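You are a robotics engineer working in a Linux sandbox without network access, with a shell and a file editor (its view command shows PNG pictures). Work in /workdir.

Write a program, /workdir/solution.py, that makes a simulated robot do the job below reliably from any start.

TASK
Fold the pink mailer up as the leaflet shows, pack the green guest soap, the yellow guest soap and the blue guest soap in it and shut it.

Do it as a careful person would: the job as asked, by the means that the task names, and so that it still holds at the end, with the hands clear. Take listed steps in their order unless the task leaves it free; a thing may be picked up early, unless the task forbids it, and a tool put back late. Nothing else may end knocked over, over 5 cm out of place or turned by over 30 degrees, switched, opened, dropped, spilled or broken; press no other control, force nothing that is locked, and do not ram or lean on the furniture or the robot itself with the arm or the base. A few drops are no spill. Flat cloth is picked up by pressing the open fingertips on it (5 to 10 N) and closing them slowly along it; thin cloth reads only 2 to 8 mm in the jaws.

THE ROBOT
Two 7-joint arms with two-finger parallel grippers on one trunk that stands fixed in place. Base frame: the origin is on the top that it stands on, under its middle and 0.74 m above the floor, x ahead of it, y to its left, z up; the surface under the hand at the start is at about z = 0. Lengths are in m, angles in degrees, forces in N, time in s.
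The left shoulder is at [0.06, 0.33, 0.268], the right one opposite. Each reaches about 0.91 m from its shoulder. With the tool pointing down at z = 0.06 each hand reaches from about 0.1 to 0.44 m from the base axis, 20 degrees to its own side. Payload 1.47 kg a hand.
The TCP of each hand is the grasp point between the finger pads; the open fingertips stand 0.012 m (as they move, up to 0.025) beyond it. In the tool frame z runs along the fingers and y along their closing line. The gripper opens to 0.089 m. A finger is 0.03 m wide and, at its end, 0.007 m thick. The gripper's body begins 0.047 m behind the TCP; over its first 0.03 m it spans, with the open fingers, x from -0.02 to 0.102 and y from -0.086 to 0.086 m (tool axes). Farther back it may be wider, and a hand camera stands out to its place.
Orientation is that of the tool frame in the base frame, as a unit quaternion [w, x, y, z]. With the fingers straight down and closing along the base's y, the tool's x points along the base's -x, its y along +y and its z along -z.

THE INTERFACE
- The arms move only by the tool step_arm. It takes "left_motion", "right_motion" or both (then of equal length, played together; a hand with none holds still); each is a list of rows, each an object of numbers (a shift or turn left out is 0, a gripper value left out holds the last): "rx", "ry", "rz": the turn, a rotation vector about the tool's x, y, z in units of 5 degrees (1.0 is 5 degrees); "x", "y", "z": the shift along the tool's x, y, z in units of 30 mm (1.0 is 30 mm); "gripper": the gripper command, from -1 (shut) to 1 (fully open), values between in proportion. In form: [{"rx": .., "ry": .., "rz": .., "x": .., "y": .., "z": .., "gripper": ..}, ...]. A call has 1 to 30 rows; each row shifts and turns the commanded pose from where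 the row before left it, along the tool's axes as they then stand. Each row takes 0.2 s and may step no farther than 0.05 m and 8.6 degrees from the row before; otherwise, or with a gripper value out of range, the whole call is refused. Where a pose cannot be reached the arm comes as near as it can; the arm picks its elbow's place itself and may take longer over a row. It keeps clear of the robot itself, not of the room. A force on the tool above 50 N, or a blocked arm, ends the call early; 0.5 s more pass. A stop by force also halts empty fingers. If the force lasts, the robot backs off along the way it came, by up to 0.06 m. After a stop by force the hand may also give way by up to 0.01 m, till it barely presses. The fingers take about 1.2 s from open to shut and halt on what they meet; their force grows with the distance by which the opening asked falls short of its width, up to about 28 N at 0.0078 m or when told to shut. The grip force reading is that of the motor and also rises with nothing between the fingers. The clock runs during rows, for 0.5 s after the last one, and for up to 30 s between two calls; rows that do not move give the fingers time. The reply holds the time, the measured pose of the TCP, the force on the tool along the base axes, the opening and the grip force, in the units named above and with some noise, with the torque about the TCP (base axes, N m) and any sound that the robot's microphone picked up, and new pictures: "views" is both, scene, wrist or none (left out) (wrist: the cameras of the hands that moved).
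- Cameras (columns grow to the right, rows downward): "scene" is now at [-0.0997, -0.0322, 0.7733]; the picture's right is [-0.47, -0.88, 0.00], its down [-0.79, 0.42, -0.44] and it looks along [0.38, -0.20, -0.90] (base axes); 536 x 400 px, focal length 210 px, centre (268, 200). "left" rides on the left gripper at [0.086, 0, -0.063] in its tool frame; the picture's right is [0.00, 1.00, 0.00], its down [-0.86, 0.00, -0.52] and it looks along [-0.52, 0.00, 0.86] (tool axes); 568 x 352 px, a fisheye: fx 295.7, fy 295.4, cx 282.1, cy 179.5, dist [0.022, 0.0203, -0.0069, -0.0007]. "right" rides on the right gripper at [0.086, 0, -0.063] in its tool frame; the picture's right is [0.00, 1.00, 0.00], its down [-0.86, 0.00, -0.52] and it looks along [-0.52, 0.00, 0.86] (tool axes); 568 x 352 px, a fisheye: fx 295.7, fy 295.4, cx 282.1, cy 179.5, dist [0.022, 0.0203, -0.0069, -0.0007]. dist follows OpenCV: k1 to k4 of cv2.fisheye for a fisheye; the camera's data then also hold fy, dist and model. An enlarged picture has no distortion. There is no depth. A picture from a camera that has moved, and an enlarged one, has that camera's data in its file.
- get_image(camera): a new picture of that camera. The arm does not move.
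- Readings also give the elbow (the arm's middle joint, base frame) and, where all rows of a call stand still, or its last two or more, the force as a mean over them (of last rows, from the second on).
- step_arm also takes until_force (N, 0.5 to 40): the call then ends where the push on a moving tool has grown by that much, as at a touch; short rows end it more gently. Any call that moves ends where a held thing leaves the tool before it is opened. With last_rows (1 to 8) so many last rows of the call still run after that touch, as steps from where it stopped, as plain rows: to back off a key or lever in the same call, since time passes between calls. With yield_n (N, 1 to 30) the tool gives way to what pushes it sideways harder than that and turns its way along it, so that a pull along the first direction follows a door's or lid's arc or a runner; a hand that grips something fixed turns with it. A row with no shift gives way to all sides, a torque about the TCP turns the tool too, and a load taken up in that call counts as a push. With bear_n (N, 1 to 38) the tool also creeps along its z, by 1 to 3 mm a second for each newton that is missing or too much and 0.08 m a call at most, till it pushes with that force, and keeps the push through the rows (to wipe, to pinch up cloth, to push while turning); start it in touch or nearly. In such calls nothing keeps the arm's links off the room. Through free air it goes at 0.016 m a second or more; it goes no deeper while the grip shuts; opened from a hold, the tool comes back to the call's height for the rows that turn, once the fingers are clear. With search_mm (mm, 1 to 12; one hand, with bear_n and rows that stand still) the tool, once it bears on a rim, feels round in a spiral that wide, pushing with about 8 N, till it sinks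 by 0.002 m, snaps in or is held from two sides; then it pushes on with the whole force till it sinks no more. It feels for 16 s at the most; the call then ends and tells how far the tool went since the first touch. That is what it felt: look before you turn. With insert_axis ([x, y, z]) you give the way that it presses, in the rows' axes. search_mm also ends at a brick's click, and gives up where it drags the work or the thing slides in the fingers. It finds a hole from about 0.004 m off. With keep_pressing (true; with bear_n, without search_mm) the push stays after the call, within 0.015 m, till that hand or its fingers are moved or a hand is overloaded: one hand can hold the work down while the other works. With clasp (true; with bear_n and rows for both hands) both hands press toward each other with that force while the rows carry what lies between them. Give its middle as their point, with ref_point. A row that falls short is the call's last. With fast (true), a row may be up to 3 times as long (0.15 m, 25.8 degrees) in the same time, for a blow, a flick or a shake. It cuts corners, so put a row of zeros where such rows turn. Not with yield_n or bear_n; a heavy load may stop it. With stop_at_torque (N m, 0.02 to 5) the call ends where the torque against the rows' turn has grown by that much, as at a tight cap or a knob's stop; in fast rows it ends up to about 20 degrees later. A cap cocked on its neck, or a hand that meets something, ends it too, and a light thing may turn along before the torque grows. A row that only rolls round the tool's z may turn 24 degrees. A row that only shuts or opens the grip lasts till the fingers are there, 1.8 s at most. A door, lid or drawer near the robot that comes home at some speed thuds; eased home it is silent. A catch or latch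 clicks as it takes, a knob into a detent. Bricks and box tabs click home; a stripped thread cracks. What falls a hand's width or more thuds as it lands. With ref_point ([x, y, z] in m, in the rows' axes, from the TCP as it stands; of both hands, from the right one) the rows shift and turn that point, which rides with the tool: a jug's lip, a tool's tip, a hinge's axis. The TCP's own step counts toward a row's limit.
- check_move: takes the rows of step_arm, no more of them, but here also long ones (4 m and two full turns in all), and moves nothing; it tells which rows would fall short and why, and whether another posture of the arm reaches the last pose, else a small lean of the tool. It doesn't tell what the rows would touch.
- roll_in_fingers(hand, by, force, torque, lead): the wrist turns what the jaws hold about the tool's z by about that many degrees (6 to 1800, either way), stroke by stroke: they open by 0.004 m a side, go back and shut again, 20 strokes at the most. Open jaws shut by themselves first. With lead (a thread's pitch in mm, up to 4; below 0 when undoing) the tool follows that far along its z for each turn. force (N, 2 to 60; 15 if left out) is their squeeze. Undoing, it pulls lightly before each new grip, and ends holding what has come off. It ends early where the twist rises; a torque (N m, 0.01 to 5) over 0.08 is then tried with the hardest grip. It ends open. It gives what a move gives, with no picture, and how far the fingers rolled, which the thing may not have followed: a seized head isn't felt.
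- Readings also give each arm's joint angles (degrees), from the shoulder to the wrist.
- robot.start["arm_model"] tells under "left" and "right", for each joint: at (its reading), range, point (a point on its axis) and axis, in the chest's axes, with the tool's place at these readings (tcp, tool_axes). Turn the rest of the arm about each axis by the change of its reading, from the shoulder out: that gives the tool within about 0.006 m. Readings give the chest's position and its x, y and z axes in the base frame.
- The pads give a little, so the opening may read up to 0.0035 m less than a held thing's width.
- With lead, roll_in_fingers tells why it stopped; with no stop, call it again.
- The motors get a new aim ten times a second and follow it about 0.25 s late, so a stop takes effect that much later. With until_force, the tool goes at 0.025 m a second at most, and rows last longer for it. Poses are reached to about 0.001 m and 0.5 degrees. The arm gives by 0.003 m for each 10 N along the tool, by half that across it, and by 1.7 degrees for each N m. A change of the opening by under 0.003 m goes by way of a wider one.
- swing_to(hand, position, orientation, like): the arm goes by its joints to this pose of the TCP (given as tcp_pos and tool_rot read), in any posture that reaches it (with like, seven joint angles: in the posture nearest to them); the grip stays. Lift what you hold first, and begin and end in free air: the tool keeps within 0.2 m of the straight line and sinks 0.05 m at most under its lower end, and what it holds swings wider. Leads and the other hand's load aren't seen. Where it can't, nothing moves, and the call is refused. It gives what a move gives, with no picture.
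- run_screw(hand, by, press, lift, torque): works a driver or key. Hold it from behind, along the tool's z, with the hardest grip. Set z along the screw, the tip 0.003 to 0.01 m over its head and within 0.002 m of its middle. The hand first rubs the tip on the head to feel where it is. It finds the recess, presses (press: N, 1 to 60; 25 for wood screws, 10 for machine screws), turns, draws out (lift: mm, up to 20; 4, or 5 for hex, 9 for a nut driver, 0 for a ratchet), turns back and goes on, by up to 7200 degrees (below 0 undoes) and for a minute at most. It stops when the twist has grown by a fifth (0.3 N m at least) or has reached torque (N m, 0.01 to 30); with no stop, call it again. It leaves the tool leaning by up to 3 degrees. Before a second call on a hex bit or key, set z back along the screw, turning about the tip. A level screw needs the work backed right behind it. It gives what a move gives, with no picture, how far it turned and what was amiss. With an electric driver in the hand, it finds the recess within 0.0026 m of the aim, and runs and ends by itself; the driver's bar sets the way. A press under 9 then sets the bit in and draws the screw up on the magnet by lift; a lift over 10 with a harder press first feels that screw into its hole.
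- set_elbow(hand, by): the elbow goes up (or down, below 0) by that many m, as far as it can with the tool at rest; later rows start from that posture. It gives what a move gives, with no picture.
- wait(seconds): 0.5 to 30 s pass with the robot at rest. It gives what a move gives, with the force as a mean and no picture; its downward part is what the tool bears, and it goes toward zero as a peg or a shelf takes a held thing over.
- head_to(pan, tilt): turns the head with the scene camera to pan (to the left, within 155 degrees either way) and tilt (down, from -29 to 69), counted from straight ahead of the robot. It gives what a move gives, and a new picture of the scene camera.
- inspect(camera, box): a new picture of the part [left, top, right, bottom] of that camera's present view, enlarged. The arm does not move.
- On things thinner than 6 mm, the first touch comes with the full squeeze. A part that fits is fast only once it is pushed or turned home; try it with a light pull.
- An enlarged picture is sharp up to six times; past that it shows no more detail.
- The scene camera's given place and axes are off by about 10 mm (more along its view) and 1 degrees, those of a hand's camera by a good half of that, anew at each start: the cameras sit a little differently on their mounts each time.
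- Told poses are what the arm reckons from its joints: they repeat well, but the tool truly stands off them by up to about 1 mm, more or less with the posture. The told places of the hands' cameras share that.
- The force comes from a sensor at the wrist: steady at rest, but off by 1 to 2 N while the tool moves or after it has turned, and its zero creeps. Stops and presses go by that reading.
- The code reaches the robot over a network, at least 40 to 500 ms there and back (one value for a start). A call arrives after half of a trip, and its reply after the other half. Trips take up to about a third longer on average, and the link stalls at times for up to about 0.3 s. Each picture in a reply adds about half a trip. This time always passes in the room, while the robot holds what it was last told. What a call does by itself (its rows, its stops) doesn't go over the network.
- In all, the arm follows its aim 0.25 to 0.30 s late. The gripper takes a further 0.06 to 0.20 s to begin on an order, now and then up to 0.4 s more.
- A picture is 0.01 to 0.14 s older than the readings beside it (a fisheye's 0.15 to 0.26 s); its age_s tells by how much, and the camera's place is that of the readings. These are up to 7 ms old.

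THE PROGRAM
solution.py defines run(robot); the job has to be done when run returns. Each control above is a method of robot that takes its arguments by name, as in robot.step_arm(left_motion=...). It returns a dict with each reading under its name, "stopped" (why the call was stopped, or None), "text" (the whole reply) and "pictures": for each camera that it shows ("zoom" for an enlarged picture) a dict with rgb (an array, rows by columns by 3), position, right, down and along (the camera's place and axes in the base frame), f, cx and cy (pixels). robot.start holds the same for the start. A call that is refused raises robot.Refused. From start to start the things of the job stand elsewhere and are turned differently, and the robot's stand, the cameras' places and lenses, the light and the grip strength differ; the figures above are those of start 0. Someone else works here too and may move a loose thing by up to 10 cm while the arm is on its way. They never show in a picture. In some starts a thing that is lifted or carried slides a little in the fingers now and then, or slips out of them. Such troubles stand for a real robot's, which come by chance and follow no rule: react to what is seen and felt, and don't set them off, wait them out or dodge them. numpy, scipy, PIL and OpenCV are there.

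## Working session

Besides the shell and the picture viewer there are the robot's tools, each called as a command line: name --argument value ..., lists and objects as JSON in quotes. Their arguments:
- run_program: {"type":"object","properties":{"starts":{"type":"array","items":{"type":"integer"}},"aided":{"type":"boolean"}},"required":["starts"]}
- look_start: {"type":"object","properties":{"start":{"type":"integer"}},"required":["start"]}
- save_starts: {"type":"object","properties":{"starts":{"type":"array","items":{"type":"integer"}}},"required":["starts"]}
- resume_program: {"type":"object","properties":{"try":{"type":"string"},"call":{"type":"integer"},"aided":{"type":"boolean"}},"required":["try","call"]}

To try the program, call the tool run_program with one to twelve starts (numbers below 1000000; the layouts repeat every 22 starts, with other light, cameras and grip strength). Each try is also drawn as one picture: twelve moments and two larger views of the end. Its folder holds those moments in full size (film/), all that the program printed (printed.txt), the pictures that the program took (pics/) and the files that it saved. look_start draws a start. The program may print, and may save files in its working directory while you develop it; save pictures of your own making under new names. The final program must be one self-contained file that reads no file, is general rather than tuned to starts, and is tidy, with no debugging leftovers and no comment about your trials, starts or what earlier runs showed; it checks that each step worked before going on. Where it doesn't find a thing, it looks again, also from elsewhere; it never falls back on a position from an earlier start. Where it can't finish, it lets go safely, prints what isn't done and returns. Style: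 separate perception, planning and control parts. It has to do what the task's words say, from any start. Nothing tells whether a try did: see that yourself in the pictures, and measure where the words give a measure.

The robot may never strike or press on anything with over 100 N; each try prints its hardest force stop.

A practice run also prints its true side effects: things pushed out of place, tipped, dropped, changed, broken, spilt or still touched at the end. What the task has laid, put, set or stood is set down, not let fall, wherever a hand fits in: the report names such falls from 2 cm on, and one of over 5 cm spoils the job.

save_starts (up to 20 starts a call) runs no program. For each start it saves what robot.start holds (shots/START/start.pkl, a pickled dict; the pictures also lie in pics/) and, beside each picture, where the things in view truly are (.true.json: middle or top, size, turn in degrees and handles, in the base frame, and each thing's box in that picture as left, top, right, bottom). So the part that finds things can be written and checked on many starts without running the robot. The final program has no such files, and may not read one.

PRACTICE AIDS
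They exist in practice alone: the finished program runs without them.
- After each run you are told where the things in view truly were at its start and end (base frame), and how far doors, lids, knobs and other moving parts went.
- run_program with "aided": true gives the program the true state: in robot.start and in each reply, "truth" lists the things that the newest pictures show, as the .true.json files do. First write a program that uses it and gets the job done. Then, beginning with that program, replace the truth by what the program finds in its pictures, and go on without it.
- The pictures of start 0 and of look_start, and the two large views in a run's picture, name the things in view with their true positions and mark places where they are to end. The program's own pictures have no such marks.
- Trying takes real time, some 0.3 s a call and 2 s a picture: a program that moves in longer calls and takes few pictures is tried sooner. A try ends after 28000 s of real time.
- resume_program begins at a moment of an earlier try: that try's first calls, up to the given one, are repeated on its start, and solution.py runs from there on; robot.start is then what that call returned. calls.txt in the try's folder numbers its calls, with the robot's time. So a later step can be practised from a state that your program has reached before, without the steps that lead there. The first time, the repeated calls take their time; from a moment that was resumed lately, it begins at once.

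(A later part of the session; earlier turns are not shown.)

```bash
cd /workdir && sed -n 48,300p src/c_planning.py
```

```text
    """The slope of the line from the back crease to the end of the tuck."""
    return bearing(card_point(folds, "tuck", 0, 250)[0][1:] - [51.5, HALF_CARD])


def side_chord(folds, side):
    """The slope of the line from a side flap's root to its end."""
    X, _, z = card_point(folds, ("inner", side), side * 214.2, 0)[0]
    return bearing([side * X - 103.2, z - HALF_CARD])


def finger_behind(mailer, side, contact, camera, out=0, back=0):
    """The pose in which shut fingertips touch a panel's outer face."""
    point, inward = contact
    pose = mailer.pose(side, *point, camera, out, back)
    outward, axes = -np.append(mailer.way(side * inward[0], inward[1]), inward[2]), tool_axes(pose)
    pose[:3] += outward * (BLADE * abs(outward @ axes[:, 0]) + PAD * abs(outward @ axes[:, 1]))
    return pose


def lid_finger(mailer, side, X, radius, slope, drop=0, lean=0):
    """A fingertip behind the lid, placed by its distance and slope from the back crease."""
    return mailer.pose(side, X, 51.5 + radius * cos(slope), radius * sin(slope) - drop, TO_FRONT, back=lean,
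                       at=(BLADE + 1, 0, 0))


def loosen_lid(mailer, side, bearing_pose):
    """From a fingertip that bears on the tuck's end, up by friction and down again: that leaves the end raised."""
    _, Y, z = mailer.local(bearing_pose[:3])
    radius = Y - 51.5 - BLADE - 1.5
    slopes = [0.5, 1, 2, 3, *sweep(4, 30, 2), 25, 22, 18, 14]
    return ([lid_finger(mailer, side, 0, radius - 2 * (slope / 24) ** 2, slope, -z) for slope in slopes]
            + [lid_finger(mailer, side, 0, 198, 10), lid_finger(mailer, side, 0, 204, 6)])


def raise_lid(mailer, side):
    """From under the raised end of the tuck, up to a right angle and back."""
    def finger(radius, slope):
        drop = np.interp(slope, [2.5, 15, 50, 70], [7, 11, 5, 9])
        return lid_finger(mailer, side, 30, radius, slope, drop, min(22, (slope - 2.5) * 2.5))

    return ([finger(204, 2.5), finger(199, 2.5)] + [finger(194, slope) for slope in sweep(2.5, 95, 3.5)]
            + [finger(195, slope) for slope in sweep(85, 50, 9)] + [finger(212, 50), finger(255, 60)])


def stand_lid(mailer, side, top, X=-30):
    """Pushes the leaning lid forward to the slope `top`."""
    rest = min(lid_chord(mailer.folds), 85)
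    return [lid_finger(mailer, side, X, 200, rest - 6, 10)] + [
        lid_finger(mailer, side, X, np.interp(slope, [90, 140], [186, 163]), slope) for slope in sweep(rest, top, 5)]


def overfold_back(mailer, side):
    """Lays the lid forward, slides down its back and bends the back wall itself, which spares the lid's crease."""
    return stand_lid(mailer, side, 140) + [lid_finger(mailer, side, -30, radius, slope, -HALF_CARD) for radius, slope in (
        (140, 138), (120, 137), (100, 136), (82, 134), (65, 131), (48, 128), (48, 134), (48, 140), (48, 146), (48, 150))]


class Edge:
    """The free edge of a flat flap, as the fingers that pry it up meet it."""

    def __init__(self, mailer, side, crease, out, along, length, gap):
        self.upright, self.length = mailer.pose(side, *crease, 0, TO_FRONT, gap=gap), length
        self.depth, self.span = (PAD, 2 * BLADE) if out[0] else (BLADE, gap + 2 * PAD)
        self.out, self.along = (np.append(mailer.way(side * X, Y), 0) for X, Y in (out, along))

    def pose(self, fold, push, corner=1, below=0, twist=5, roll=0, lean=0):
        """One corner of the fingertips, `push` into the edge and `below` it."""
        aside = self.along * corner * self.span / 2
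        pose = self.upright.copy()
        pose[3:6] += [twist * np.cross(self.out, self.along)[2], *(self.out * lean - self.along * roll)[:2]]
        out, up = spin(fold) @ [self.length, -HALF_CARD] + spin(-lean) @ [0, -below] + [-push, HALF_CARD]
        turned = tool_axes(pose) @ tool_axes(self.upright).T
        pose[:3] += self.out * out + aside + [0, 0, up] - turned @ (aside - self.out * self.depth)
        return pose

    def pry(self, push, harder, top, rise=7):
        """One corner lifts the edge by friction; the other stays low, takes it over and carries it up."""
        first, roll = (math.degrees(math.asin(ratio)) for ratio in (rise / self.length, (rise - 0.5) / self.span))
        path = [self.pose(first * k, push + harder * min(1, 2 * k), roll=roll * k) for k in np.linspace(0.1, 1, 7)]
        push += harder
        path += [self.pose(first, push, twist=twist, roll=roll) for twist in (2, 0)]
        return path + [self.pose(first + (top - first) * k, push * np.interp(k, [0.4, 1], [1, 0.6]), -1, rise - 0.5, -3,
                                 roll * max(0, 1 - 2 * k), 8 * min(1, 2.5 * k)) for k in np.linspace(0, 1, 16) ** 1.15]

    def follow(self, folds, pushes):
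        """Goes with the raised edge; near the top the hand leans away from the lid."""
        return [self.pose(fold, push, -1, 8, 0, np.interp(fold, [60, 85], [0, 18]), np.interp(fold, [60, 85], [8, 0]))
                for fold, push in np.broadcast(folds, pushes)]


def front_edge(mailer, side):
    return Edge(mailer, side, (74, -51.5), (0, -1), (1, 0), 53, 28)


def side_edge(mailer, side):
    return Edge(mailer, side, (103.2, 29), (1, 0), (0, 1), 111, 0)


def front_finger(mailer, side, fold, clear, X=70):
    below = np.interp(fold, [60, 90], [18, 8])
    _, Y, z = card_point({"front": fold}, "front", 0, -104.5 + below * (fold >= 90), -HALF_CARD)[0]
    return mailer.pose(side, X, Y - BLADE - clear, max(2.5, z - below * (fold < 90)), TO_FRONT)


def fold_front(mailer, side, top, X=70):
    rest = min(mailer.folds["front"], 75)
    return [front_finger(mailer, side, rest, 8, X)] + [front_finger(mailer, side, fold, -2, X) for fold in sweep(rest, top, 6)]


def leave_front(mailer, side, top):
    return [front_finger(mailer, side, fold, 0) for fold in sweep(top - 8, 70, 12)] + [
        at_height(front_finger(mailer, side, 70, 0), 75)]


def ear_finger(mailer, side, wall, fold, clear=0, radius=36, camera=TO_FRONT, out=0, back=0):
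    ear, sense = (wall + " ear", RIGHT), PANELS[wall][2][1]
    Y = sense * (51.5 + np.interp(fold, [70, 130], [22, 15 if wall == "back" else 8]))
    contact = card_point({wall: 87, ear: fold}, ear, 100 + radius, Y, -HALF_CARD - clear)
    return finger_behind(mailer, side, contact, camera, out, back)


def fold_back_ear(mailer, side):
    """The way in and the way out. A first stroke from under the wing brings the ear to where a finger fits behind it."""
    def slanted(fold, clear=0):
        return ear_finger(mailer, side, "back", fold, clear, 42, 210, 38, 8)

    def upright(fold, clear=0):
        return ear_finger(mailer, side, "back", fold, clear, np.interp(fold, [35, 90], [50, 36]),
                          back=np.interp(fold, [35, 158], [-25, -30]))

    first = [drawn_back(slanted(-12, 6), 50), slanted(-12, 6), *map(slanted, sweep(-4, 64, 8)), slanted(64, 8)]
    round_it = [mailer.pose(side, 160, -5, 35, 225, 15, -8), mailer.pose(side, 172, 10, 35, TO_FRONT, 0, -22)]
    return (first + round_it + [upright(32, 7), *map(upright, sweep(32, 172, 7))],
            [*map(upright, sweep(160, 100, 12)), upright(92, 12), mailer.pose(side, 125, -15, 90, TO_FRONT, back=-20)])


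def fold_front_ear(mailer, side):
    def finger(fold, clear=0):
        return ear_finger(mailer, side, "front", fold, clear, back=np.interp(fold, [30, 70, 110, 150], [0, -12, -12, 0]))

    return ([at_height(finger(-20, 8), 90), finger(-20, 8), *map(finger, sweep(-10, 172, 7))],
            [*map(finger, sweep(160, 100, 12)), finger(92, 12), mailer.pose(side, 125, -35, 90, TO_FRONT, back=-12)])


def side_grip(mailer, side, X, z, gap):
    return mailer.pose(side, X, -24, z, TO_FRONT, gap=gap)


def roll_side(mailer, side):
    """Shut fingers roll the side flap over the ears and open on top of it; the inner one then hooks it down.

    An open finger gives way to a push on its back, so the fingers stay shut for as long as they push sideways.
    """
    outer, top, inner = (("outer", RIGHT), ("top", RIGHT), ("inner", RIGHT))
    rest = {(name, RIGHT): mailer.folds[name, side] for name in ("outer", "top", "inner")}
    bent = min(max(rest[top] + rest[inner], 0), 70)

    def finger(fold, bend, clear=0):
        X, _, z = card_point({outer: fold, top: bend / 2, inner: bend / 2}, inner, 214.2, 0, -HALF_CARD)[0]
        slope = max(90, fold + bend)
        return side_grip(mailer, side, X + clear + PAD - 10 * cos(slope), z - 10 * sin(slope), 0)

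    return ([finger(rest[outer], bent, 20)] + [finger(fold, bent) for fold in sweep(rest[outer], 90, 5)]
            + [finger(90, bend) for bend in sweep(bent, 88, 8)]
            + [side_grip(mailer, side, 63.5 + 18.5 * gap / 54, 62, gap) for gap in sweep(0, 54, 4.5)]
            + [side_grip(mailer, side, 82, z, 54) for z in (62, 62, 62, 58, 54, 48, 42)])


def pinch_side(mailer, side):
    """Goes down astride the rolled flap and shuts low on it, which stands the inner wall upright."""
    return [side_grip(mailer, side, *values) for values in (
        (86.5, 41, 54), (86.5, 40, 38), (86.5, 7, 38), (92, 7, 38), (92, 7, 26), (96, 7, 26), (96, 7, 18),
        (100, 7, 18), (100, 7, 0))]


def tuck_grip(mailer, side, X, gap, above=0, depth=25, **folds):
    folds = {**mailer.folds, **folds}
    _, Y, z = card_point(folds, "tuck", 0, 204.3 + depth + above)[0]
    return mailer.pose(side, X, Y, z, TO_MIDDLE, back=90 - tuck_slope(folds), gap=gap)


def tuck_finger(side, mailer, clear):
    """A finger that hangs past the edge of the raised tuck."""
    _, Y, z = card_point(mailer.folds, "tuck", 0, 223)[0]
    thickness = np.interp(z, [7, 11], [PAD, 13.4])
    return mailer.pose(side, 87.5 + thickness + clear, Y + 7 * sin(tuck_slope(mailer.folds)), max(0, z - 26), TO_FRONT)


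def edge_finger(spot, camera, lean, mailer, clear):
    """A finger on the table, flat against the blank's edge and leaning along it."""
    edge = Frame(*mailer.point(*spot[:2])[:2], mailer.yaw + spot[2])
    return edge.pose(RIGHT, -PAD - clear, -12 * np.sign(lean), BLADE * abs(sin(lean)), camera, back=lean)


def finger_path(finger, stages):
    path = [finger(stage, 8) for stage in stages]
    return [drawn_back(path[0], 150), *path, drawn_back(path[-1], 150)]


def slide(mailer, start, goal):
    """The mailer at stages along its way from one place to another."""
    stages = 5 + int(abs(wrap(goal.yaw - start.yaw)) / 6)
    return [mailer.moved(start.toward(goal, part)) for part in np.linspace(0, 1, stages)]


def fold_wing(mailer, side):
    def finger(fold, clear=0):
        wing = ("wing", RIGHT)
        contact = card_point({**mailer.folds, wing: fold}, wing, 129, 170.5, -HALF_CARD - clear)
        return finger_behind(mailer, side, contact, TO_FRONT, np.interp(fold, [90, 140], [15, 0]),
                             np.interp(fold, [20, 80], [0, -15]))

    return ([finger(-8, 8), *map(finger, sweep(0, 163, 7))],
            [*map(finger, sweep(151, 91, 12)), finger(80, 12), shifted(finger(80, 12), z=60)])


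def fold_tuck(mailer, side):
    """A fingertip on the bent tuck's edge takes it round, and lets it come back."""
    def finger(more, tuck):
        _, Y, z = card_point({**mailer.folds, "lid": mailer.folds["lid"] + more, "tuck": tuck}, "tuck", 0, 250, -HALF_CARD)[0]
        return mailer.pose(side, -25, Y, z, TO_FRONT, back=-15)

    path = [finger(*folds) for folds in through((0, mailer.folds["tuck"]), (3, 55), (5, 100), (0, 60))]
    return [shifted(path[0], z=10)] + path


def tuck_in(mailer, side):
    """Astride the tuck's crease, the front finger curls the tuck under; the back one then brings the lid down."""
    def fingers(slope, tuck, depth):
        folds = {**mailer.folds, "lid": slope - mailer.folds["back"], "tuck": tuck}
        _, Y, z = card_point(folds, "tuck", 0, 204.3 + depth, -HALF_CARD)[0]
        return mailer.pose(side, -10, Y, z, TO_END, back=-15, gap=45, at=(0, 22.5, 0))

    path = [fingers(*stage) for stage in through((lid_slope(mailer.folds), mailer.folds["tuck"], 32), (146, 70, 32),
                                                 (147, 127, 32), (155, 131, 28), (167, 114, 19))]
    return [shifted(path[0], z=10)] + path + [shifted(path[-1], mailer.way(0, -10))]


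def lower_lid(mailer, side, slope):
    """Comes down on the lid and turns it to that slope."""
    def finger(lid, clear=0):
        _, Y, z = card_point({**mailer.folds, "lid": lid}, "lid", 0, 192.5, -HALF_CARD - clear)[0]
        return mailer.pose(side, -25, Y, z, TO_FRONT, at=(BLADE, 0, 0))

    return [finger(mailer.folds["lid"], 10), *map(finger, sweep(mailer.folds["lid"], slope - mailer.folds["back"], 2.5))]


def is_packed(mailer, soap):
    corners = mailer.local(soap.placed(block_points((-35, 35), (-22.5, 22.5))))
    return (abs(corners - [0, SLOT_Y]) <= [87, 46]).all()


class Grasp:
```

```bash
cd /workdir && cat src/d_control.py
```

```text
# ======================================================================================================
# Control: moving the hands and feeling for contact
# ======================================================================================================

class Hands:
    """Drives both hands by poses, and keeps track of what they were last told."""

    def __init__(self, robot):
        self.robot, self.last = robot, robot.start
        self.aim = {side: self.measured(side) for side in NAME}
        self.heard, self.busy = "", LEFT

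    def call(self, name, **arguments):
        try:
            reply = getattr(self.robot, name)(**arguments)
        except self.robot.Refused as refusal:
            raise Trouble(str(refusal)) from None
        if "left_tcp_pos" in reply:
            self.last = reply
        self.heard += reply["text"]
        return reply

    def wait(self, seconds=0.5):
        self.call("wait", seconds=seconds)

    def gap(self, side):
        return self.last[NAME[side] + "_grip_width"] * 1000

    def force(self, side):
        return np.array(self.last.get(NAME[side] + "_mean force", self.last[NAME[side] + "_wrist_force"]))

    def measured(self, side, gap=None):
        w, x, y, z = self.last[NAME[side] + "_tool_rot"]
        axes = Rotation.from_quat([x, y, z, w]).as_matrix()
        gap, tail = self.gap(side) if gap is None else gap, -axes[:, 2]
        tip = np.array(self.last[NAME[side] + "_tcp_pos"]) * 1000 - tail * finger_reach(gap)
        lean = spin(bearing(tail))[:, 0] * math.degrees(math.acos(min(1, tail[2])))
        return np.array([*tip, bearing(turn([lean[1], -lean[0], 0]) @ axes[:, 0]), *lean, gap])

    def swing(self, side, pose, joints):
        """Goes through free air to a pose, in the posture given."""
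        self.grip(side, pose[6])
        tcp, axes = tcp_of(pose)
        x, y, z, w = Rotation.from_matrix(axes).as_quat().tolist()
        reply = self.call("swing_to", hand=NAME[side], position=(tcp / 1000).tolist(), orientation=[w, x, y, z],
                          like=joints.tolist())
        if reply["stopped"]:
            self.aim[side] = self.measured(side, pose[6])
            raise Trouble(reply["stopped"])
        self.aim[side] = pose

    def grip(self, side, gap):
        if gap != self.aim[side][6]:
            self.move({side: with_gap(self.aim[side], gap)})

    def _row(self, side, pose):
        (start, before), (end, after) = tcp_of(self.aim[side]), tcp_of(pose)
        rotation = np.degrees(Rotation.from_matrix(before.T @ after).as_rotvec())
        values = np.append(before.T @ (end - start) / 30, rotation / 5).round(7)
        row = dict(zip(("x", "y", "z", "rx", "ry", "rz"), values.tolist()))
        if pose[6] != self.aim[side][6]:
            row["gripper"] = float(np.clip(2 * pose[6] / WIDE - 1, -1, 1))
        self.aim[side] = pose
        return row

    def _timed(self, paths, pace):
        """The poses row by row. The arms lag and would cut a sharp corner, so they rest there."""
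        paths = {side: np.vstack([self.aim[side], path]) for side, path in paths.items()}
        rows, speed = {side: [] for side in paths}, None
        for leg in range(1, max(map(len, paths.values()))):
            ends = {side: path[np.minimum([leg - 1, leg], len(path) - 1)] for side, path in paths.items()}
            steps = max(steps_needed(a, b, pace) for a, b in ends.values())
            before, speed = speed, np.array([b[:3] - a[:3] for a, b in ends.values()]) / steps
            corner = leg > 1 and np.linalg.norm(speed - before) > 12
            for side, (a, b) in ends.items():
                rows[side] += [a] * (2 if corner else 0) + between(a, b, steps)
        return rows

    def move(self, paths, pace=35, alarms=6):
        """Moves one hand or both together through poses, by at most `pace` a row.

        Card that springs off a finger is reported as a lost load and halts both hands; so many alarms are passed over.
        """
        rest, self.busy = self._timed(paths, pace), min(paths)
        while any(rest.values()):
            rows = {NAME[side] + "_motion": [self._row(side, pose) for pose in rest[side][:30]] for side in rest}
            reply = self.call("step_arm", **rows)
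            if reply["stopped"] or "short by" in reply["text"] or "out of reach" in reply["text"]:
                row = re.search(r"row (\d+)", reply["text"])
                rest = {side: path[int(row.group(1)) - 1 if row else 0:] for side, path in rest.items()}
                idle = {side: self.aim[side] for side in NAME if side not in rest}
                self.aim = {side: self.measured(side, rest.get(side, [self.aim[side]])[0][6]) for side in NAME}
                if not alarms or "left the tool" not in reply["text"]:
                    raise Trouble(reply["stopped"] or "a pose is out of reach")
                if idle:
                    self.move(idle, 2, alarms - 1)
                return self.move(rest, pace + 1, alarms - 1)
            rest = {side: path[30:] for side, path in rest.items()}

    def settle(self, *sides):
        """In free air, takes out what the hands have drifted from their aims."""
        goals = {side: self.aim[side] for side in sides}
        for _ in range(2):
            now = {side: self.measured(side, goal[6]) for side, goal in goals.items()}
            off = {side: goal for side, goal in goals.items() if np.abs(pose_change(now[side], goal)).max() > 0.8}
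            if off:
                self.aim.update({side: now[side] for side in off})
                self.move(off)

    def go(self, goals):
        self.move(goals)
        self.settle(*goals)

    def touch(self, poses):
        """Lands the fingertips gently on the table; gives the height at which each came to rest."""
        self.move({side: [shifted(pose, z=z) for z in (6, 4, 3, *np.arange(2.4, -2.1, -0.4))]
                   for side, pose in poses.items()})
        return {side: self.measured(side)[2] for side in poses}

    def press(self, side, force, brace=(0, 0)):
        """Presses on flat card below the hand, with no sideways load but `brace`."""
        pose, zero = self.aim[side], self.force(side)
        self.move({side: [at_height(pose, z) for z in (8, 6, 5, *np.arange(4.4, 1.9, -0.4), 1, -0.5, -2)]})
        felt = self.force(side) - zero
        more = force / max(felt[2], 8)
        self.move({side: shifted(at_height(pose, max(-14, 2.3 - 4.3 * more)), (felt[:2] * more + brace) / 2.3)}, 2)
        felt = self.force(side) - zero
        deeper = max(-14.5 - self.aim[side][2], min(0, felt[2] - force) / 3)
        self.move({side: shifted(self.aim[side], (felt[:2] + brace) / 3.5, deeper)}, 2)

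    def bear(self, side, way, force):
        """Lands 5 mm before an edge and pushes on it with that force; gives the depth of the push."""
        pose, zero = self.aim[side], self.force(side)[:2] @ way
        start, depth = at_height(pose, self.touch({side: at_height(pose, 0)})[side] - 0.6), force / 2.2
        for _ in range(4):
            self.move({side: [at_height(self.aim[side], start[2]), shifted(start, way * (5 + depth))]}, 2)
            lacking = force - (zero - self.force(side)[:2] @ way)
            if lacking < 0.8:
                return depth
            depth += min(3, lacking / 1.5)
        raise Trouble("the card's edge was not felt")

    def pinch(self, side, thickest):
        """Shuts the fingers on card."""
        self.grip(side, 0)
        if not 0.8 < self.gap(side) < thickest:
            raise Trouble("the fingers did not close on the card")

    def holds(self, side, width):
        return abs(self.gap(side) - width) < 4

    def set_down(self, side, path, width):
        """Carries a thing of that width along a path and lowers it gently at the end."""
        if not self.holds(side, width):
            raise Trouble("the fingers did not close on the soap")
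        self.move({side: path[:-1]}, 16, alarms=0)
        self.settle(side)
        self.move({side: shifted(path[-1], z=8)}, 8, alarms=0)
        self.move({side: shifted(path[-1], z=-0.5)}, 1)

    def rise(self, side, height=CRUISE):
        """Lets go of any card and takes the hand straight up."""
        if self.aim[side][2] < height - 1:
            if self.aim[side][6] < 25 and self.gap(side) > 0.8:
                self.grip(side, max(30, self.gap(side) + 15))
            self.move({side: [shifted(self.aim[side], z=z) for z in (4, 8, 14)] + [at_height(self.aim[side], height)]})

    def let_go(self):
        """Lifts the hand that moved last, then the one that may still be holding the work."""
        for side in (self.busy, -self.busy):
            self.rise(side)
```

```bash
cd /workdir && cat src/e_job.py
```

```text
# ======================================================================================================
# The job: the steps in their order, each one checked by a look
# ======================================================================================================

class Unfinished(Exception):
    """A step failed every time it was tried."""


class Job:
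    def __init__(self, robot):
        self.hands = Hands(robot)
        self.eyes = Eyes(self.hands.call)
        self.planner = Planner(robot.start)
        self.expected, self.at_work = None, []
        self.latched, self.set_down = set(), set()

    @property
    def scene(self):
        return self.eyes.scene

    @property
    def mailer(self):
        return self.scene.mailer

    @property
    def folds(self):
        return self.scene.mailer.folds

    def run(self):
        self.step("finding the mailer", lambda: self.scene, self.survey)
        lead = self.planner.lead
        self.fold_long_walls(lead)
        for side in (-lead, lead):
            self.fold_side(side)
        self.pack()
        self.shut(lead)

    # ------------------------------------------------------------------ the order of work

    def fold_long_walls(self, side):
        self.step("raising the lid", lambda: lid_slope(self.folds) > 33, self.raise_lid, -side, at="flat", tries=4)
        self.step("standing the lid", lambda: lid_slope(self.folds) > 68, self.stand_lid, side, at="lid")
        self.step("lifting the front wall", lambda: self.folds["front"] > 16, self.lift_front, side, at="front", tries=6)
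        self.step("folding the front wall", lambda: self.folds["front"] > 82, self.fold_front, side, at="front")
        self.step("folding the back wall", lambda: self.folds["back"] > 82, self.fold_back, side, at=-side)

    def fold_side(self, side):
        name = NAME[side]
        self.step(f"folding the {name} ears", lambda: min(self.folds["front ear", side], self.folds["back ear", side]) > 65,
                  self.fold_ears, side, at=side)
        self.step(f"lifting the {name} side", lambda: side_chord(self.folds, side) > 36, self.lift_side, side, at=side, tries=5)
        self.step(f"locking the {name} side", lambda: side in self.latched, self.lock_side, side, at=side)

    def pack(self):
        for _ in range(4 * len(SOAPS)):
            sides = {self.planner.nearer_side(soap) for colour, soap in self.scene.soaps.items() if colour in self.unpacked()}
            if sides:
                side = min(sides, key=lambda side: self.mailer.off(self.planner.stations[side]))
                self.prepare(side)
                self.attempt(self.pack_next, side)
            elif self.unpacked():
                self.attempt(self.seek_soaps)
        if self.unpacked():
            raise Unfinished("packing the soaps: " + ", ".join(self.unpacked()))

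    def shut(self, side):
        for wing in (side, -side):
            self.step(f"folding the {NAME[wing]} wing", lambda: self.folds["wing", wing] > 86, self.fold_wing, wing, at=wing)
        self.step("bending the tuck", lambda: self.folds["tuck"] > 17, self.bend_tuck, side, at="shut")
        self.step("folding the tuck", lambda: self.folds["tuck"] > 40, self.fold_tuck, side)
        self.step("folding the lid", lambda: lid_slope(self.folds) > 115, self.fold_lid, side)
        self.step("tucking in", lambda: lid_slope(self.folds) > 155, self.tuck_in, side, tries=4)
        self.step("shutting the lid", lambda: lid_slope(self.folds) > 177, self.press_lid, side)

    def step(self, name, done, action, *arguments, at=None, tries=3):
        """Repeats an action, with the mailer at its station, until a look shows that it has worked."""
        for _ in range(tries):
            if not done() and at:
                self.prepare(at)
            if not done():
                self.attempt(action, *arguments)
        if not done():
            raise Unfinished(name)

    def prepare(self, name):
        """Clears the soaps out of the way and brings the mailer to a station."""
        station = self.planner.stations[name]
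        for _ in range(24 if name == "flat" else 7):
            stray = [colour for colour, soap in self.scene.soaps.items()
                     if len(self.latched) < 2 and self.planner.in_the_way(soap)]
            if stray:
                self.attempt(self.park_one, stray)
            elif self.mailer.off(station) < (7 if name == "flat" else 14):
                return
            else:
                self.attempt(self.carry if lid_slope(self.folds) > 62 else self.clasp, station)
        raise Unfinished("bringing the mailer to where it can be folded")

    def attempt(self, action, *arguments):
        self.expected = None
        try:
            action(*arguments)
        except Trouble as trouble:
            print(f"{action.__name__.replace('_', ' ')}: {trouble}")
        for outlook in OUTLOOKS[::-1]:
            self.withdraw(outlook)
            if not self.scene or self.eyes.look(self.expected or self.mailer):
                return
        raise Unfinished("finding the mailer again")

    def expect(self, folds=(), place=None):
        """Tells the next look what the action under way should come to."""
        self.expected = self.mailer.moved(place or self.mailer).folded(folds)

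    # ------------------------------------------------------------------ getting about

    def hover(self, side, path):
        """Brings a hand to above the start of a path, in a posture that suits all of it."""
        leeway, joints = self.planner.rehearse(side, path)
        if leeway < -10:
            raise Trouble("the arm has no room for that")
        gate, *way_in = self.planner.way_in(side, path[0])
        self.hands.swing(side, gate, joints)
        self.at_work.append(side)
        self.hands.move({side: way_in})

    def reach(self, side, path):
        if side not in self.at_work:
            self.hover(side, path)
        self.hands.go({side: at_height(path[0], max(10, path[0][2]))})

    def land(self, side, path):
        """Comes down on the mailer at the start of a path, after a last glance from just above it."""
        self.reach(side, [shifted(path[0], z=45)] + path)
        self.eyes.confirm(NAME[-side])
        self.hands.move({side: path[0]}, 12)
        self.hands.settle(side)

    def withdraw(self, outlook):
        """Lifts the hands off, takes them out in the reverse order of their coming, and swings them to an outlook."""
        hands = self.hands
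        hands.rise(hands.busy)
        while self.at_work:
            side = self.at_work.pop()
            hands.rise(side)
            hands.move({side: self.planner.way_in(side, hands.aim[side])[::-1]})
        for side in NAME:
            pose = AHEAD.pose(side, *outlook)
            if not np.array_equal(pose, hands.aim[side]):
                hands.swing(side, pose, self.planner.best_posture(side, [pose])[1])

    def survey(self):
        self.eyes.turn_head()
        for side in NAME:
            self.hands.rise(side, LOOKOUT[2])
        views = []
        for outlook in OUTLOOKS:
            self.withdraw(outlook)
            views += self.eyes.all_views()
        self.eyes.survey(views)
        self.planner.lay_out(self.scene)

    # ------------------------------------------------------------------ moving the mailer

    def clasp(self, station):
        """Takes the blank between one finger of each hand and slides it toward a station."""
        hands, (stages, fingers) = self.hands, self.planner.next_slide(station)
        starts, ends = ({side: finger(stages[k], 8) for side, finger in fingers.items()} for k in (0, -1))
        for side in sorted(NAME, key=lambda side: starts[side][0] + side * starts[side][1]):
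            self.hover(side, finger_path(fingers[side], stages))
        hands.go({side: [drawn_back(pose, 150), drawn_back(pose, 50)] for side, pose in starts.items()})
        self.eyes.confirm(NAME[LEFT])
        hands.go({side: shifted(pose, z=10) for side, pose in starts.items()})
        heights = {side: pose[2] for side, pose in starts.items()}
        if max(heights.values()) < 9:
            heights = {side: max(z, heights[side] - 0.6) - 1.2 for side, z in hands.touch(starts).items()}
        self.expect(place=stages[-1])
        for mailers, clear, pace in ((stages[:1], 8, 3), (stages[:1], -1.7, 3), (stages, -1.7, 8), (stages[-1:], 8, 3)):
            hands.move({side: [at_height(finger(mailer, clear), heights[side]) for mailer in mailers]
                        for side, finger in fingers.items()}, pace)
        hands.move({side: drawn_back(pose, 150) for side, pose in ends.items()})

    def carry(self, station):
        """Slides the mailer by a finished side wall, or by the standing tuck while there is none."""
        hands, stages = self.hands, slide(self.mailer, self.mailer, station)

        def grips(side, mailers, gap, above=0):
            return [side_grip(mailer, side, 99.7, 30 + above, gap) if self.latched else tuck_grip(mailer, side, 0, gap, above)
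                    for mailer in mailers]

        side = max(self.latched or NAME, key=lambda side: self.planner.rehearse(side, grips(side, stages, 36))[0])
        self.land(side, grips(side, stages[:1], 36, 30) + grips(side, stages, 36))
        hands.move({side: grips(side, stages[:1], 36)}, 12)
        hands.pinch(side, 14)
        self.expect(place=station)
        hands.move({side: grips(side, stages, 0, 1.5) + grips(side, stages[-1:], 0)}, 6)
        hands.grip(side, 30)
        hands.move({side: grips(side, stages[-1:], 30, 45)})

    # ------------------------------------------------------------------ folding

    def hold_down(self, side, path, hold, force, brace=(0, 0)):
        """The other hand presses the card to the table; this one goes to the start of its path."""
        self.land(-side, [hold])
        self.hands.press(-side, force, brace)
        self.reach(side, path)

    def hold_for_side(self, side, path):
        """Holds the box by its far side wall once that stands, and by its bottom until then."""
        if -side in self.latched:
            self.land(-side, [side_grip(self.mailer, -side, 99.7, 18, 30)])
            self.hands.pinch(-side, 14)
            self.reach(side, path)
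        else:
            self.hold_down(side, path, self.mailer.pose(-side, 76, -20, 12, TO_FRONT, gap=WIDE), 20)

    def raise_lid(self, side):
        mailer = self.mailer
        path = [lid_finger(mailer, side, 0, 202.5, 0)] + raise_lid(mailer, side)
        self.hold_down(side, path, mailer.pose(-side, 75, -35, 12, 20, gap=WIDE), 19)
        self.expect({"back": 36, "lid": 8})
        if lid_chord(self.folds) < 4:
            self.hands.bear(side, mailer.way(0, -1), 5.5)
            self.hands.move({side: loosen_lid(mailer, side, self.hands.aim[side])})
        self.hands.move({side: path[1:]})

    def push_lid(self, side, path, seconds):
        self.hold_down(side, path, self.mailer.pose(-side, 200, 10, 12, TO_FRONT), 25)
        self.hands.move({side: path})
        self.hands.wait(seconds)
        self.hands.move({side: [pose for pose in path[::-1] if self.mailer.local(pose[:3])[1] < 130]})

    def stand_lid(self, side):
        self.expect({"back": 69, "lid": 9})
        self.push_lid(side, stand_lid(self.mailer, side, 134), 3)

    def fold_back(self, side):
        self.expect({"back": 87, **{("back ear", end): -12 for end in NAME}})
        self.push_lid(side, overfold_back(self.mailer, side), 30)

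    def lift_front(self, side):
        edge = front_edge(self.mailer, side)
        path = [edge.pose(0, -5)] + edge.pry(4, 3.5, 55)
        self.hover(side, path)                  # the holding arm will bar the way there
        self.hold_down(side, path, self.mailer.pose(-side, -74, 12, 12, 20), 32)
        self.expect({"front": 24})
        push = self.hands.bear(side, -edge.out[:2], 9)
        self.hands.move({side: edge.pry(push, 3.5, 55) + edge.follow((45, 35, 25), (0, -3, -8))})

    def fold_front(self, side):
        mailer = self.mailer
        path = fold_front(mailer, side, 149)
        self.hold_down(side, path, mailer.pose(-side, 45, 16, 12, TO_FRONT, back=-6, gap=WIDE), 30, mailer.way(0, -5))
        self.expect({"front": 87, **{("front ear", end): -12 for end in NAME}})
        self.hands.move({side: path})
        self.hands.wait(30)
        self.hands.move({side: leave_front(mailer, side, 149)})

    def fold_ears(self, side):
        strokes = fold_back_ear(self.mailer, side), fold_front_ear(self.mailer, side)
        self.hold_for_side(side, [pose for stroke in strokes for path in stroke for pose in path])
        self.expect({("back ear", side): 95, ("front ear", side): 95})
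        for way_in, way_out in strokes:
            self.hands.move({side: way_in})
            self.hands.wait(5)
            self.hands.move({side: way_out})

    def lift_side(self, side):
        edge, rest = side_edge(self.mailer, side), side_chord(self.folds, side)
        start = [edge.pose(0, -5)] if rest < 7 else edge.follow([rest], -12) + edge.follow(sweep(rest, 60, 4), 2.5)
        upright = edge.follow([*sweep(65, 95, 5), *sweep(85, 45, 10)], 1) + edge.follow([44], -15)
        self.hold_for_side(side, start + upright)
        self.expect({("outer", side): 46})
        if rest < 7:
            start = edge.pry(self.hands.bear(side, -edge.out[:2], 6), 0, 60)
        self.hands.move({side: start + upright})

    def lock_side(self, side):
        """Nudges both long walls upright, so that the ears lie low, rolls the side over them and clicks it home."""
        mailer, hands = self.mailer, self.hands
        lid, front, roll = stand_lid(mailer, side, 100, 40), fold_front(mailer, side, 91), roll_side(mailer, side)
        nudges = (lid + lid[::-1] + [at_height(lid[0], 225), at_height(front[0], 225)] + front
                  + leave_front(mailer, side, 91) + [at_height(front[0], 130), at_height(roll[0], 130)])
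        self.hold_for_side(side, nudges + roll + pinch_side(mailer, side))
        self.expect({("outer", side): 90, ("top", side): 90, ("inner", side): 90,
                     ("front ear", side): 90, ("back ear", side): 90})
        hands.heard = ""
        hands.move({side: nudges + roll})
        hands.move({side: pinch_side(mailer, side)}, 2.5)
        hands.wait(1)
        if hands.gap(side) > 14:
            raise Trouble("the side did not roll down")
        hands.grip(side, 25)
        hands.move({side: side_grip(mailer, side, 99.7, 70, 25)})
        hands.grip(side, 0)
        hands.move({side: [side_grip(mailer, side, 98, z, 0) for z in (62, 51.5, 62)]}, 1.5)
        if "click" in hands.heard:
            self.latched.add(side)

    # ------------------------------------------------------------------ the soaps

    def unpacked(self):
        return [colour for colour in SOAPS
                if colour not in self.set_down or not is_packed(self.mailer, self.scene.soaps[colour])]

    def park_one(self, colours):
        for colour in colours:
            try:
                self.planner.parking(colour)
            except Trouble:
                continue
            return self.move_soap(colour, self.planner.parking)
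        raise Trouble("no soap can be set aside")

    def pack_next(self, side):
        near = [colour for colour, soap in self.scene.soaps.items()
                if colour in self.unpacked() and self.planner.nearer_side(soap) == side]
        for colour in near:
            if self.planner.packing(colour):
                self.set_down.discard(colour)
                self.move_soap(colour, self.planner.packing)
                self.set_down.add(colour)
                return
        self.park_one(near)

    def seek_soaps(self):
        for outlook in OUTLOOKS:
            self.withdraw(outlook)
            self.eyes.find_soaps(self.eyes.all_views())

    def move_soap(self, colour, plan):
        hands = self.hands
        grasp, path = plan(colour)
        side = grasp.side
        self.reach(side, [shifted(with_gap(path[0], grasp.open), z=60)] + path)
        soap = self.eyes.confirm_soap(NAME[side], colour)
        path[0] = grasp.pose(soap, 0, grasp.tight)
        hands.move({side: [grasp.pose(soap, lift, grasp.open) for lift in (30, 0)]}, 12)
        hands.grip(side, grasp.tight)
        hands.wait(1)
        try:
            hands.set_down(side, path, grasp.width)
        except Trouble:
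            if hands.holds(side, grasp.width):
                reached = np.argmin([np.linalg.norm(pose[:3] - hands.aim[side][:3]) for pose in path[1:]])
                hands.set_down(side, path[reached + 1::-1], grasp.width)
            raise
        finally:
            hands.grip(side, grasp.width + 5)
            hands.wait(1)
        hands.move({side: with_gap(path[-2], grasp.width + 5)}, 10)

    # ------------------------------------------------------------------ shutting

    def fold_wing(self, side):
        way_in, way_out = fold_wing(self.mailer, side)
        self.land(-side, [tuck_grip(self.mailer, -side, 58, 40)])
        self.hands.pinch(-side, 6)
        self.reach(side, way_in + way_out)
        self.expect({("wing", side): 96})
        self.hands.move({side: way_in})
        self.hands.wait(5)
        self.hands.move({side: way_out})

    def hold_by_rim(self, side, path):
        """The other hand leans on the outer edge of its side wall, clear of the closing lid."""
        hold = self.mailer.pose(-side, 104.7, -3, 56, TO_END, 20, at=(-7, 0, 0))
        self.land(-side, [shifted(hold, z=10)])
        self.hands.move({-side: [shifted(hold, z=2), shifted(hold, self.mailer.way(-2 * side, -1.5), -13.5)]}, 1)
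        self.reach(side, path)

    def bend_tuck(self, side):
        def grip(tuck, gap=0, above=0):
            return tuck_grip(self.mailer, side, -15, gap, above, 14, tuck=tuck)

        rest = self.folds["tuck"]
        path = [grip(tuck) for tuck in (*sweep(rest, 55, 5), *sweep(50, 30, 5))]
        self.hold_by_rim(side, [grip(rest, 40, 45)] + path)
        self.hands.move({side: grip(rest, 40)}, 12)
        self.hands.pinch(side, 6)
        self.expect({"tuck": 26})
        self.hands.move({side: path})
        self.hands.grip(side, 30)
        self.hands.move({side: grip(30, 30, 60)})

    def fold_tuck(self, side):
        path = fold_tuck(self.mailer, side)
        self.hold_by_rim(side, path)
        self.expect({"tuck": 50})
        self.hands.move({side: path})

    def fold_lid(self, side):
        path = lower_lid(self.mailer, side, 160)
        self.hold_by_rim(side, path)
        self.expect({"lid": 36})
        self.hands.move({side: path + path[:6:-2]})

    def tuck_in(self, side):
        path = tuck_in(self.mailer, side)
        self.hold_by_rim(side, path)
        self.expect({"lid": 165 - self.folds["back"], "tuck": 100})
        self.hands.move({side: path})

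    def press_lid(self, side):
        """Presses the lid home, and sets the front wall upright, which the tuck has pushed out."""
        lid, front = lower_lid(self.mailer, side, 182), fold_front(self.mailer, side, 90, -25)
        path = lid + [at_height(lid[-1], 70), at_height(front[0], 70)] + front + front[:1]
        self.hold_by_rim(side, path)
        self.expect({"lid": 180 - self.folds["back"], "tuck": 90})
        self.hands.move({side: path})


def run(robot):
    job = Job(robot)
    try:
        job.run()
        print("The mailer is folded, packed and shut.")
    except (Unfinished, Trouble) as reason:
        print(f"Not done, nor anything after it: {reason}.")
        job.hands.let_go()
```

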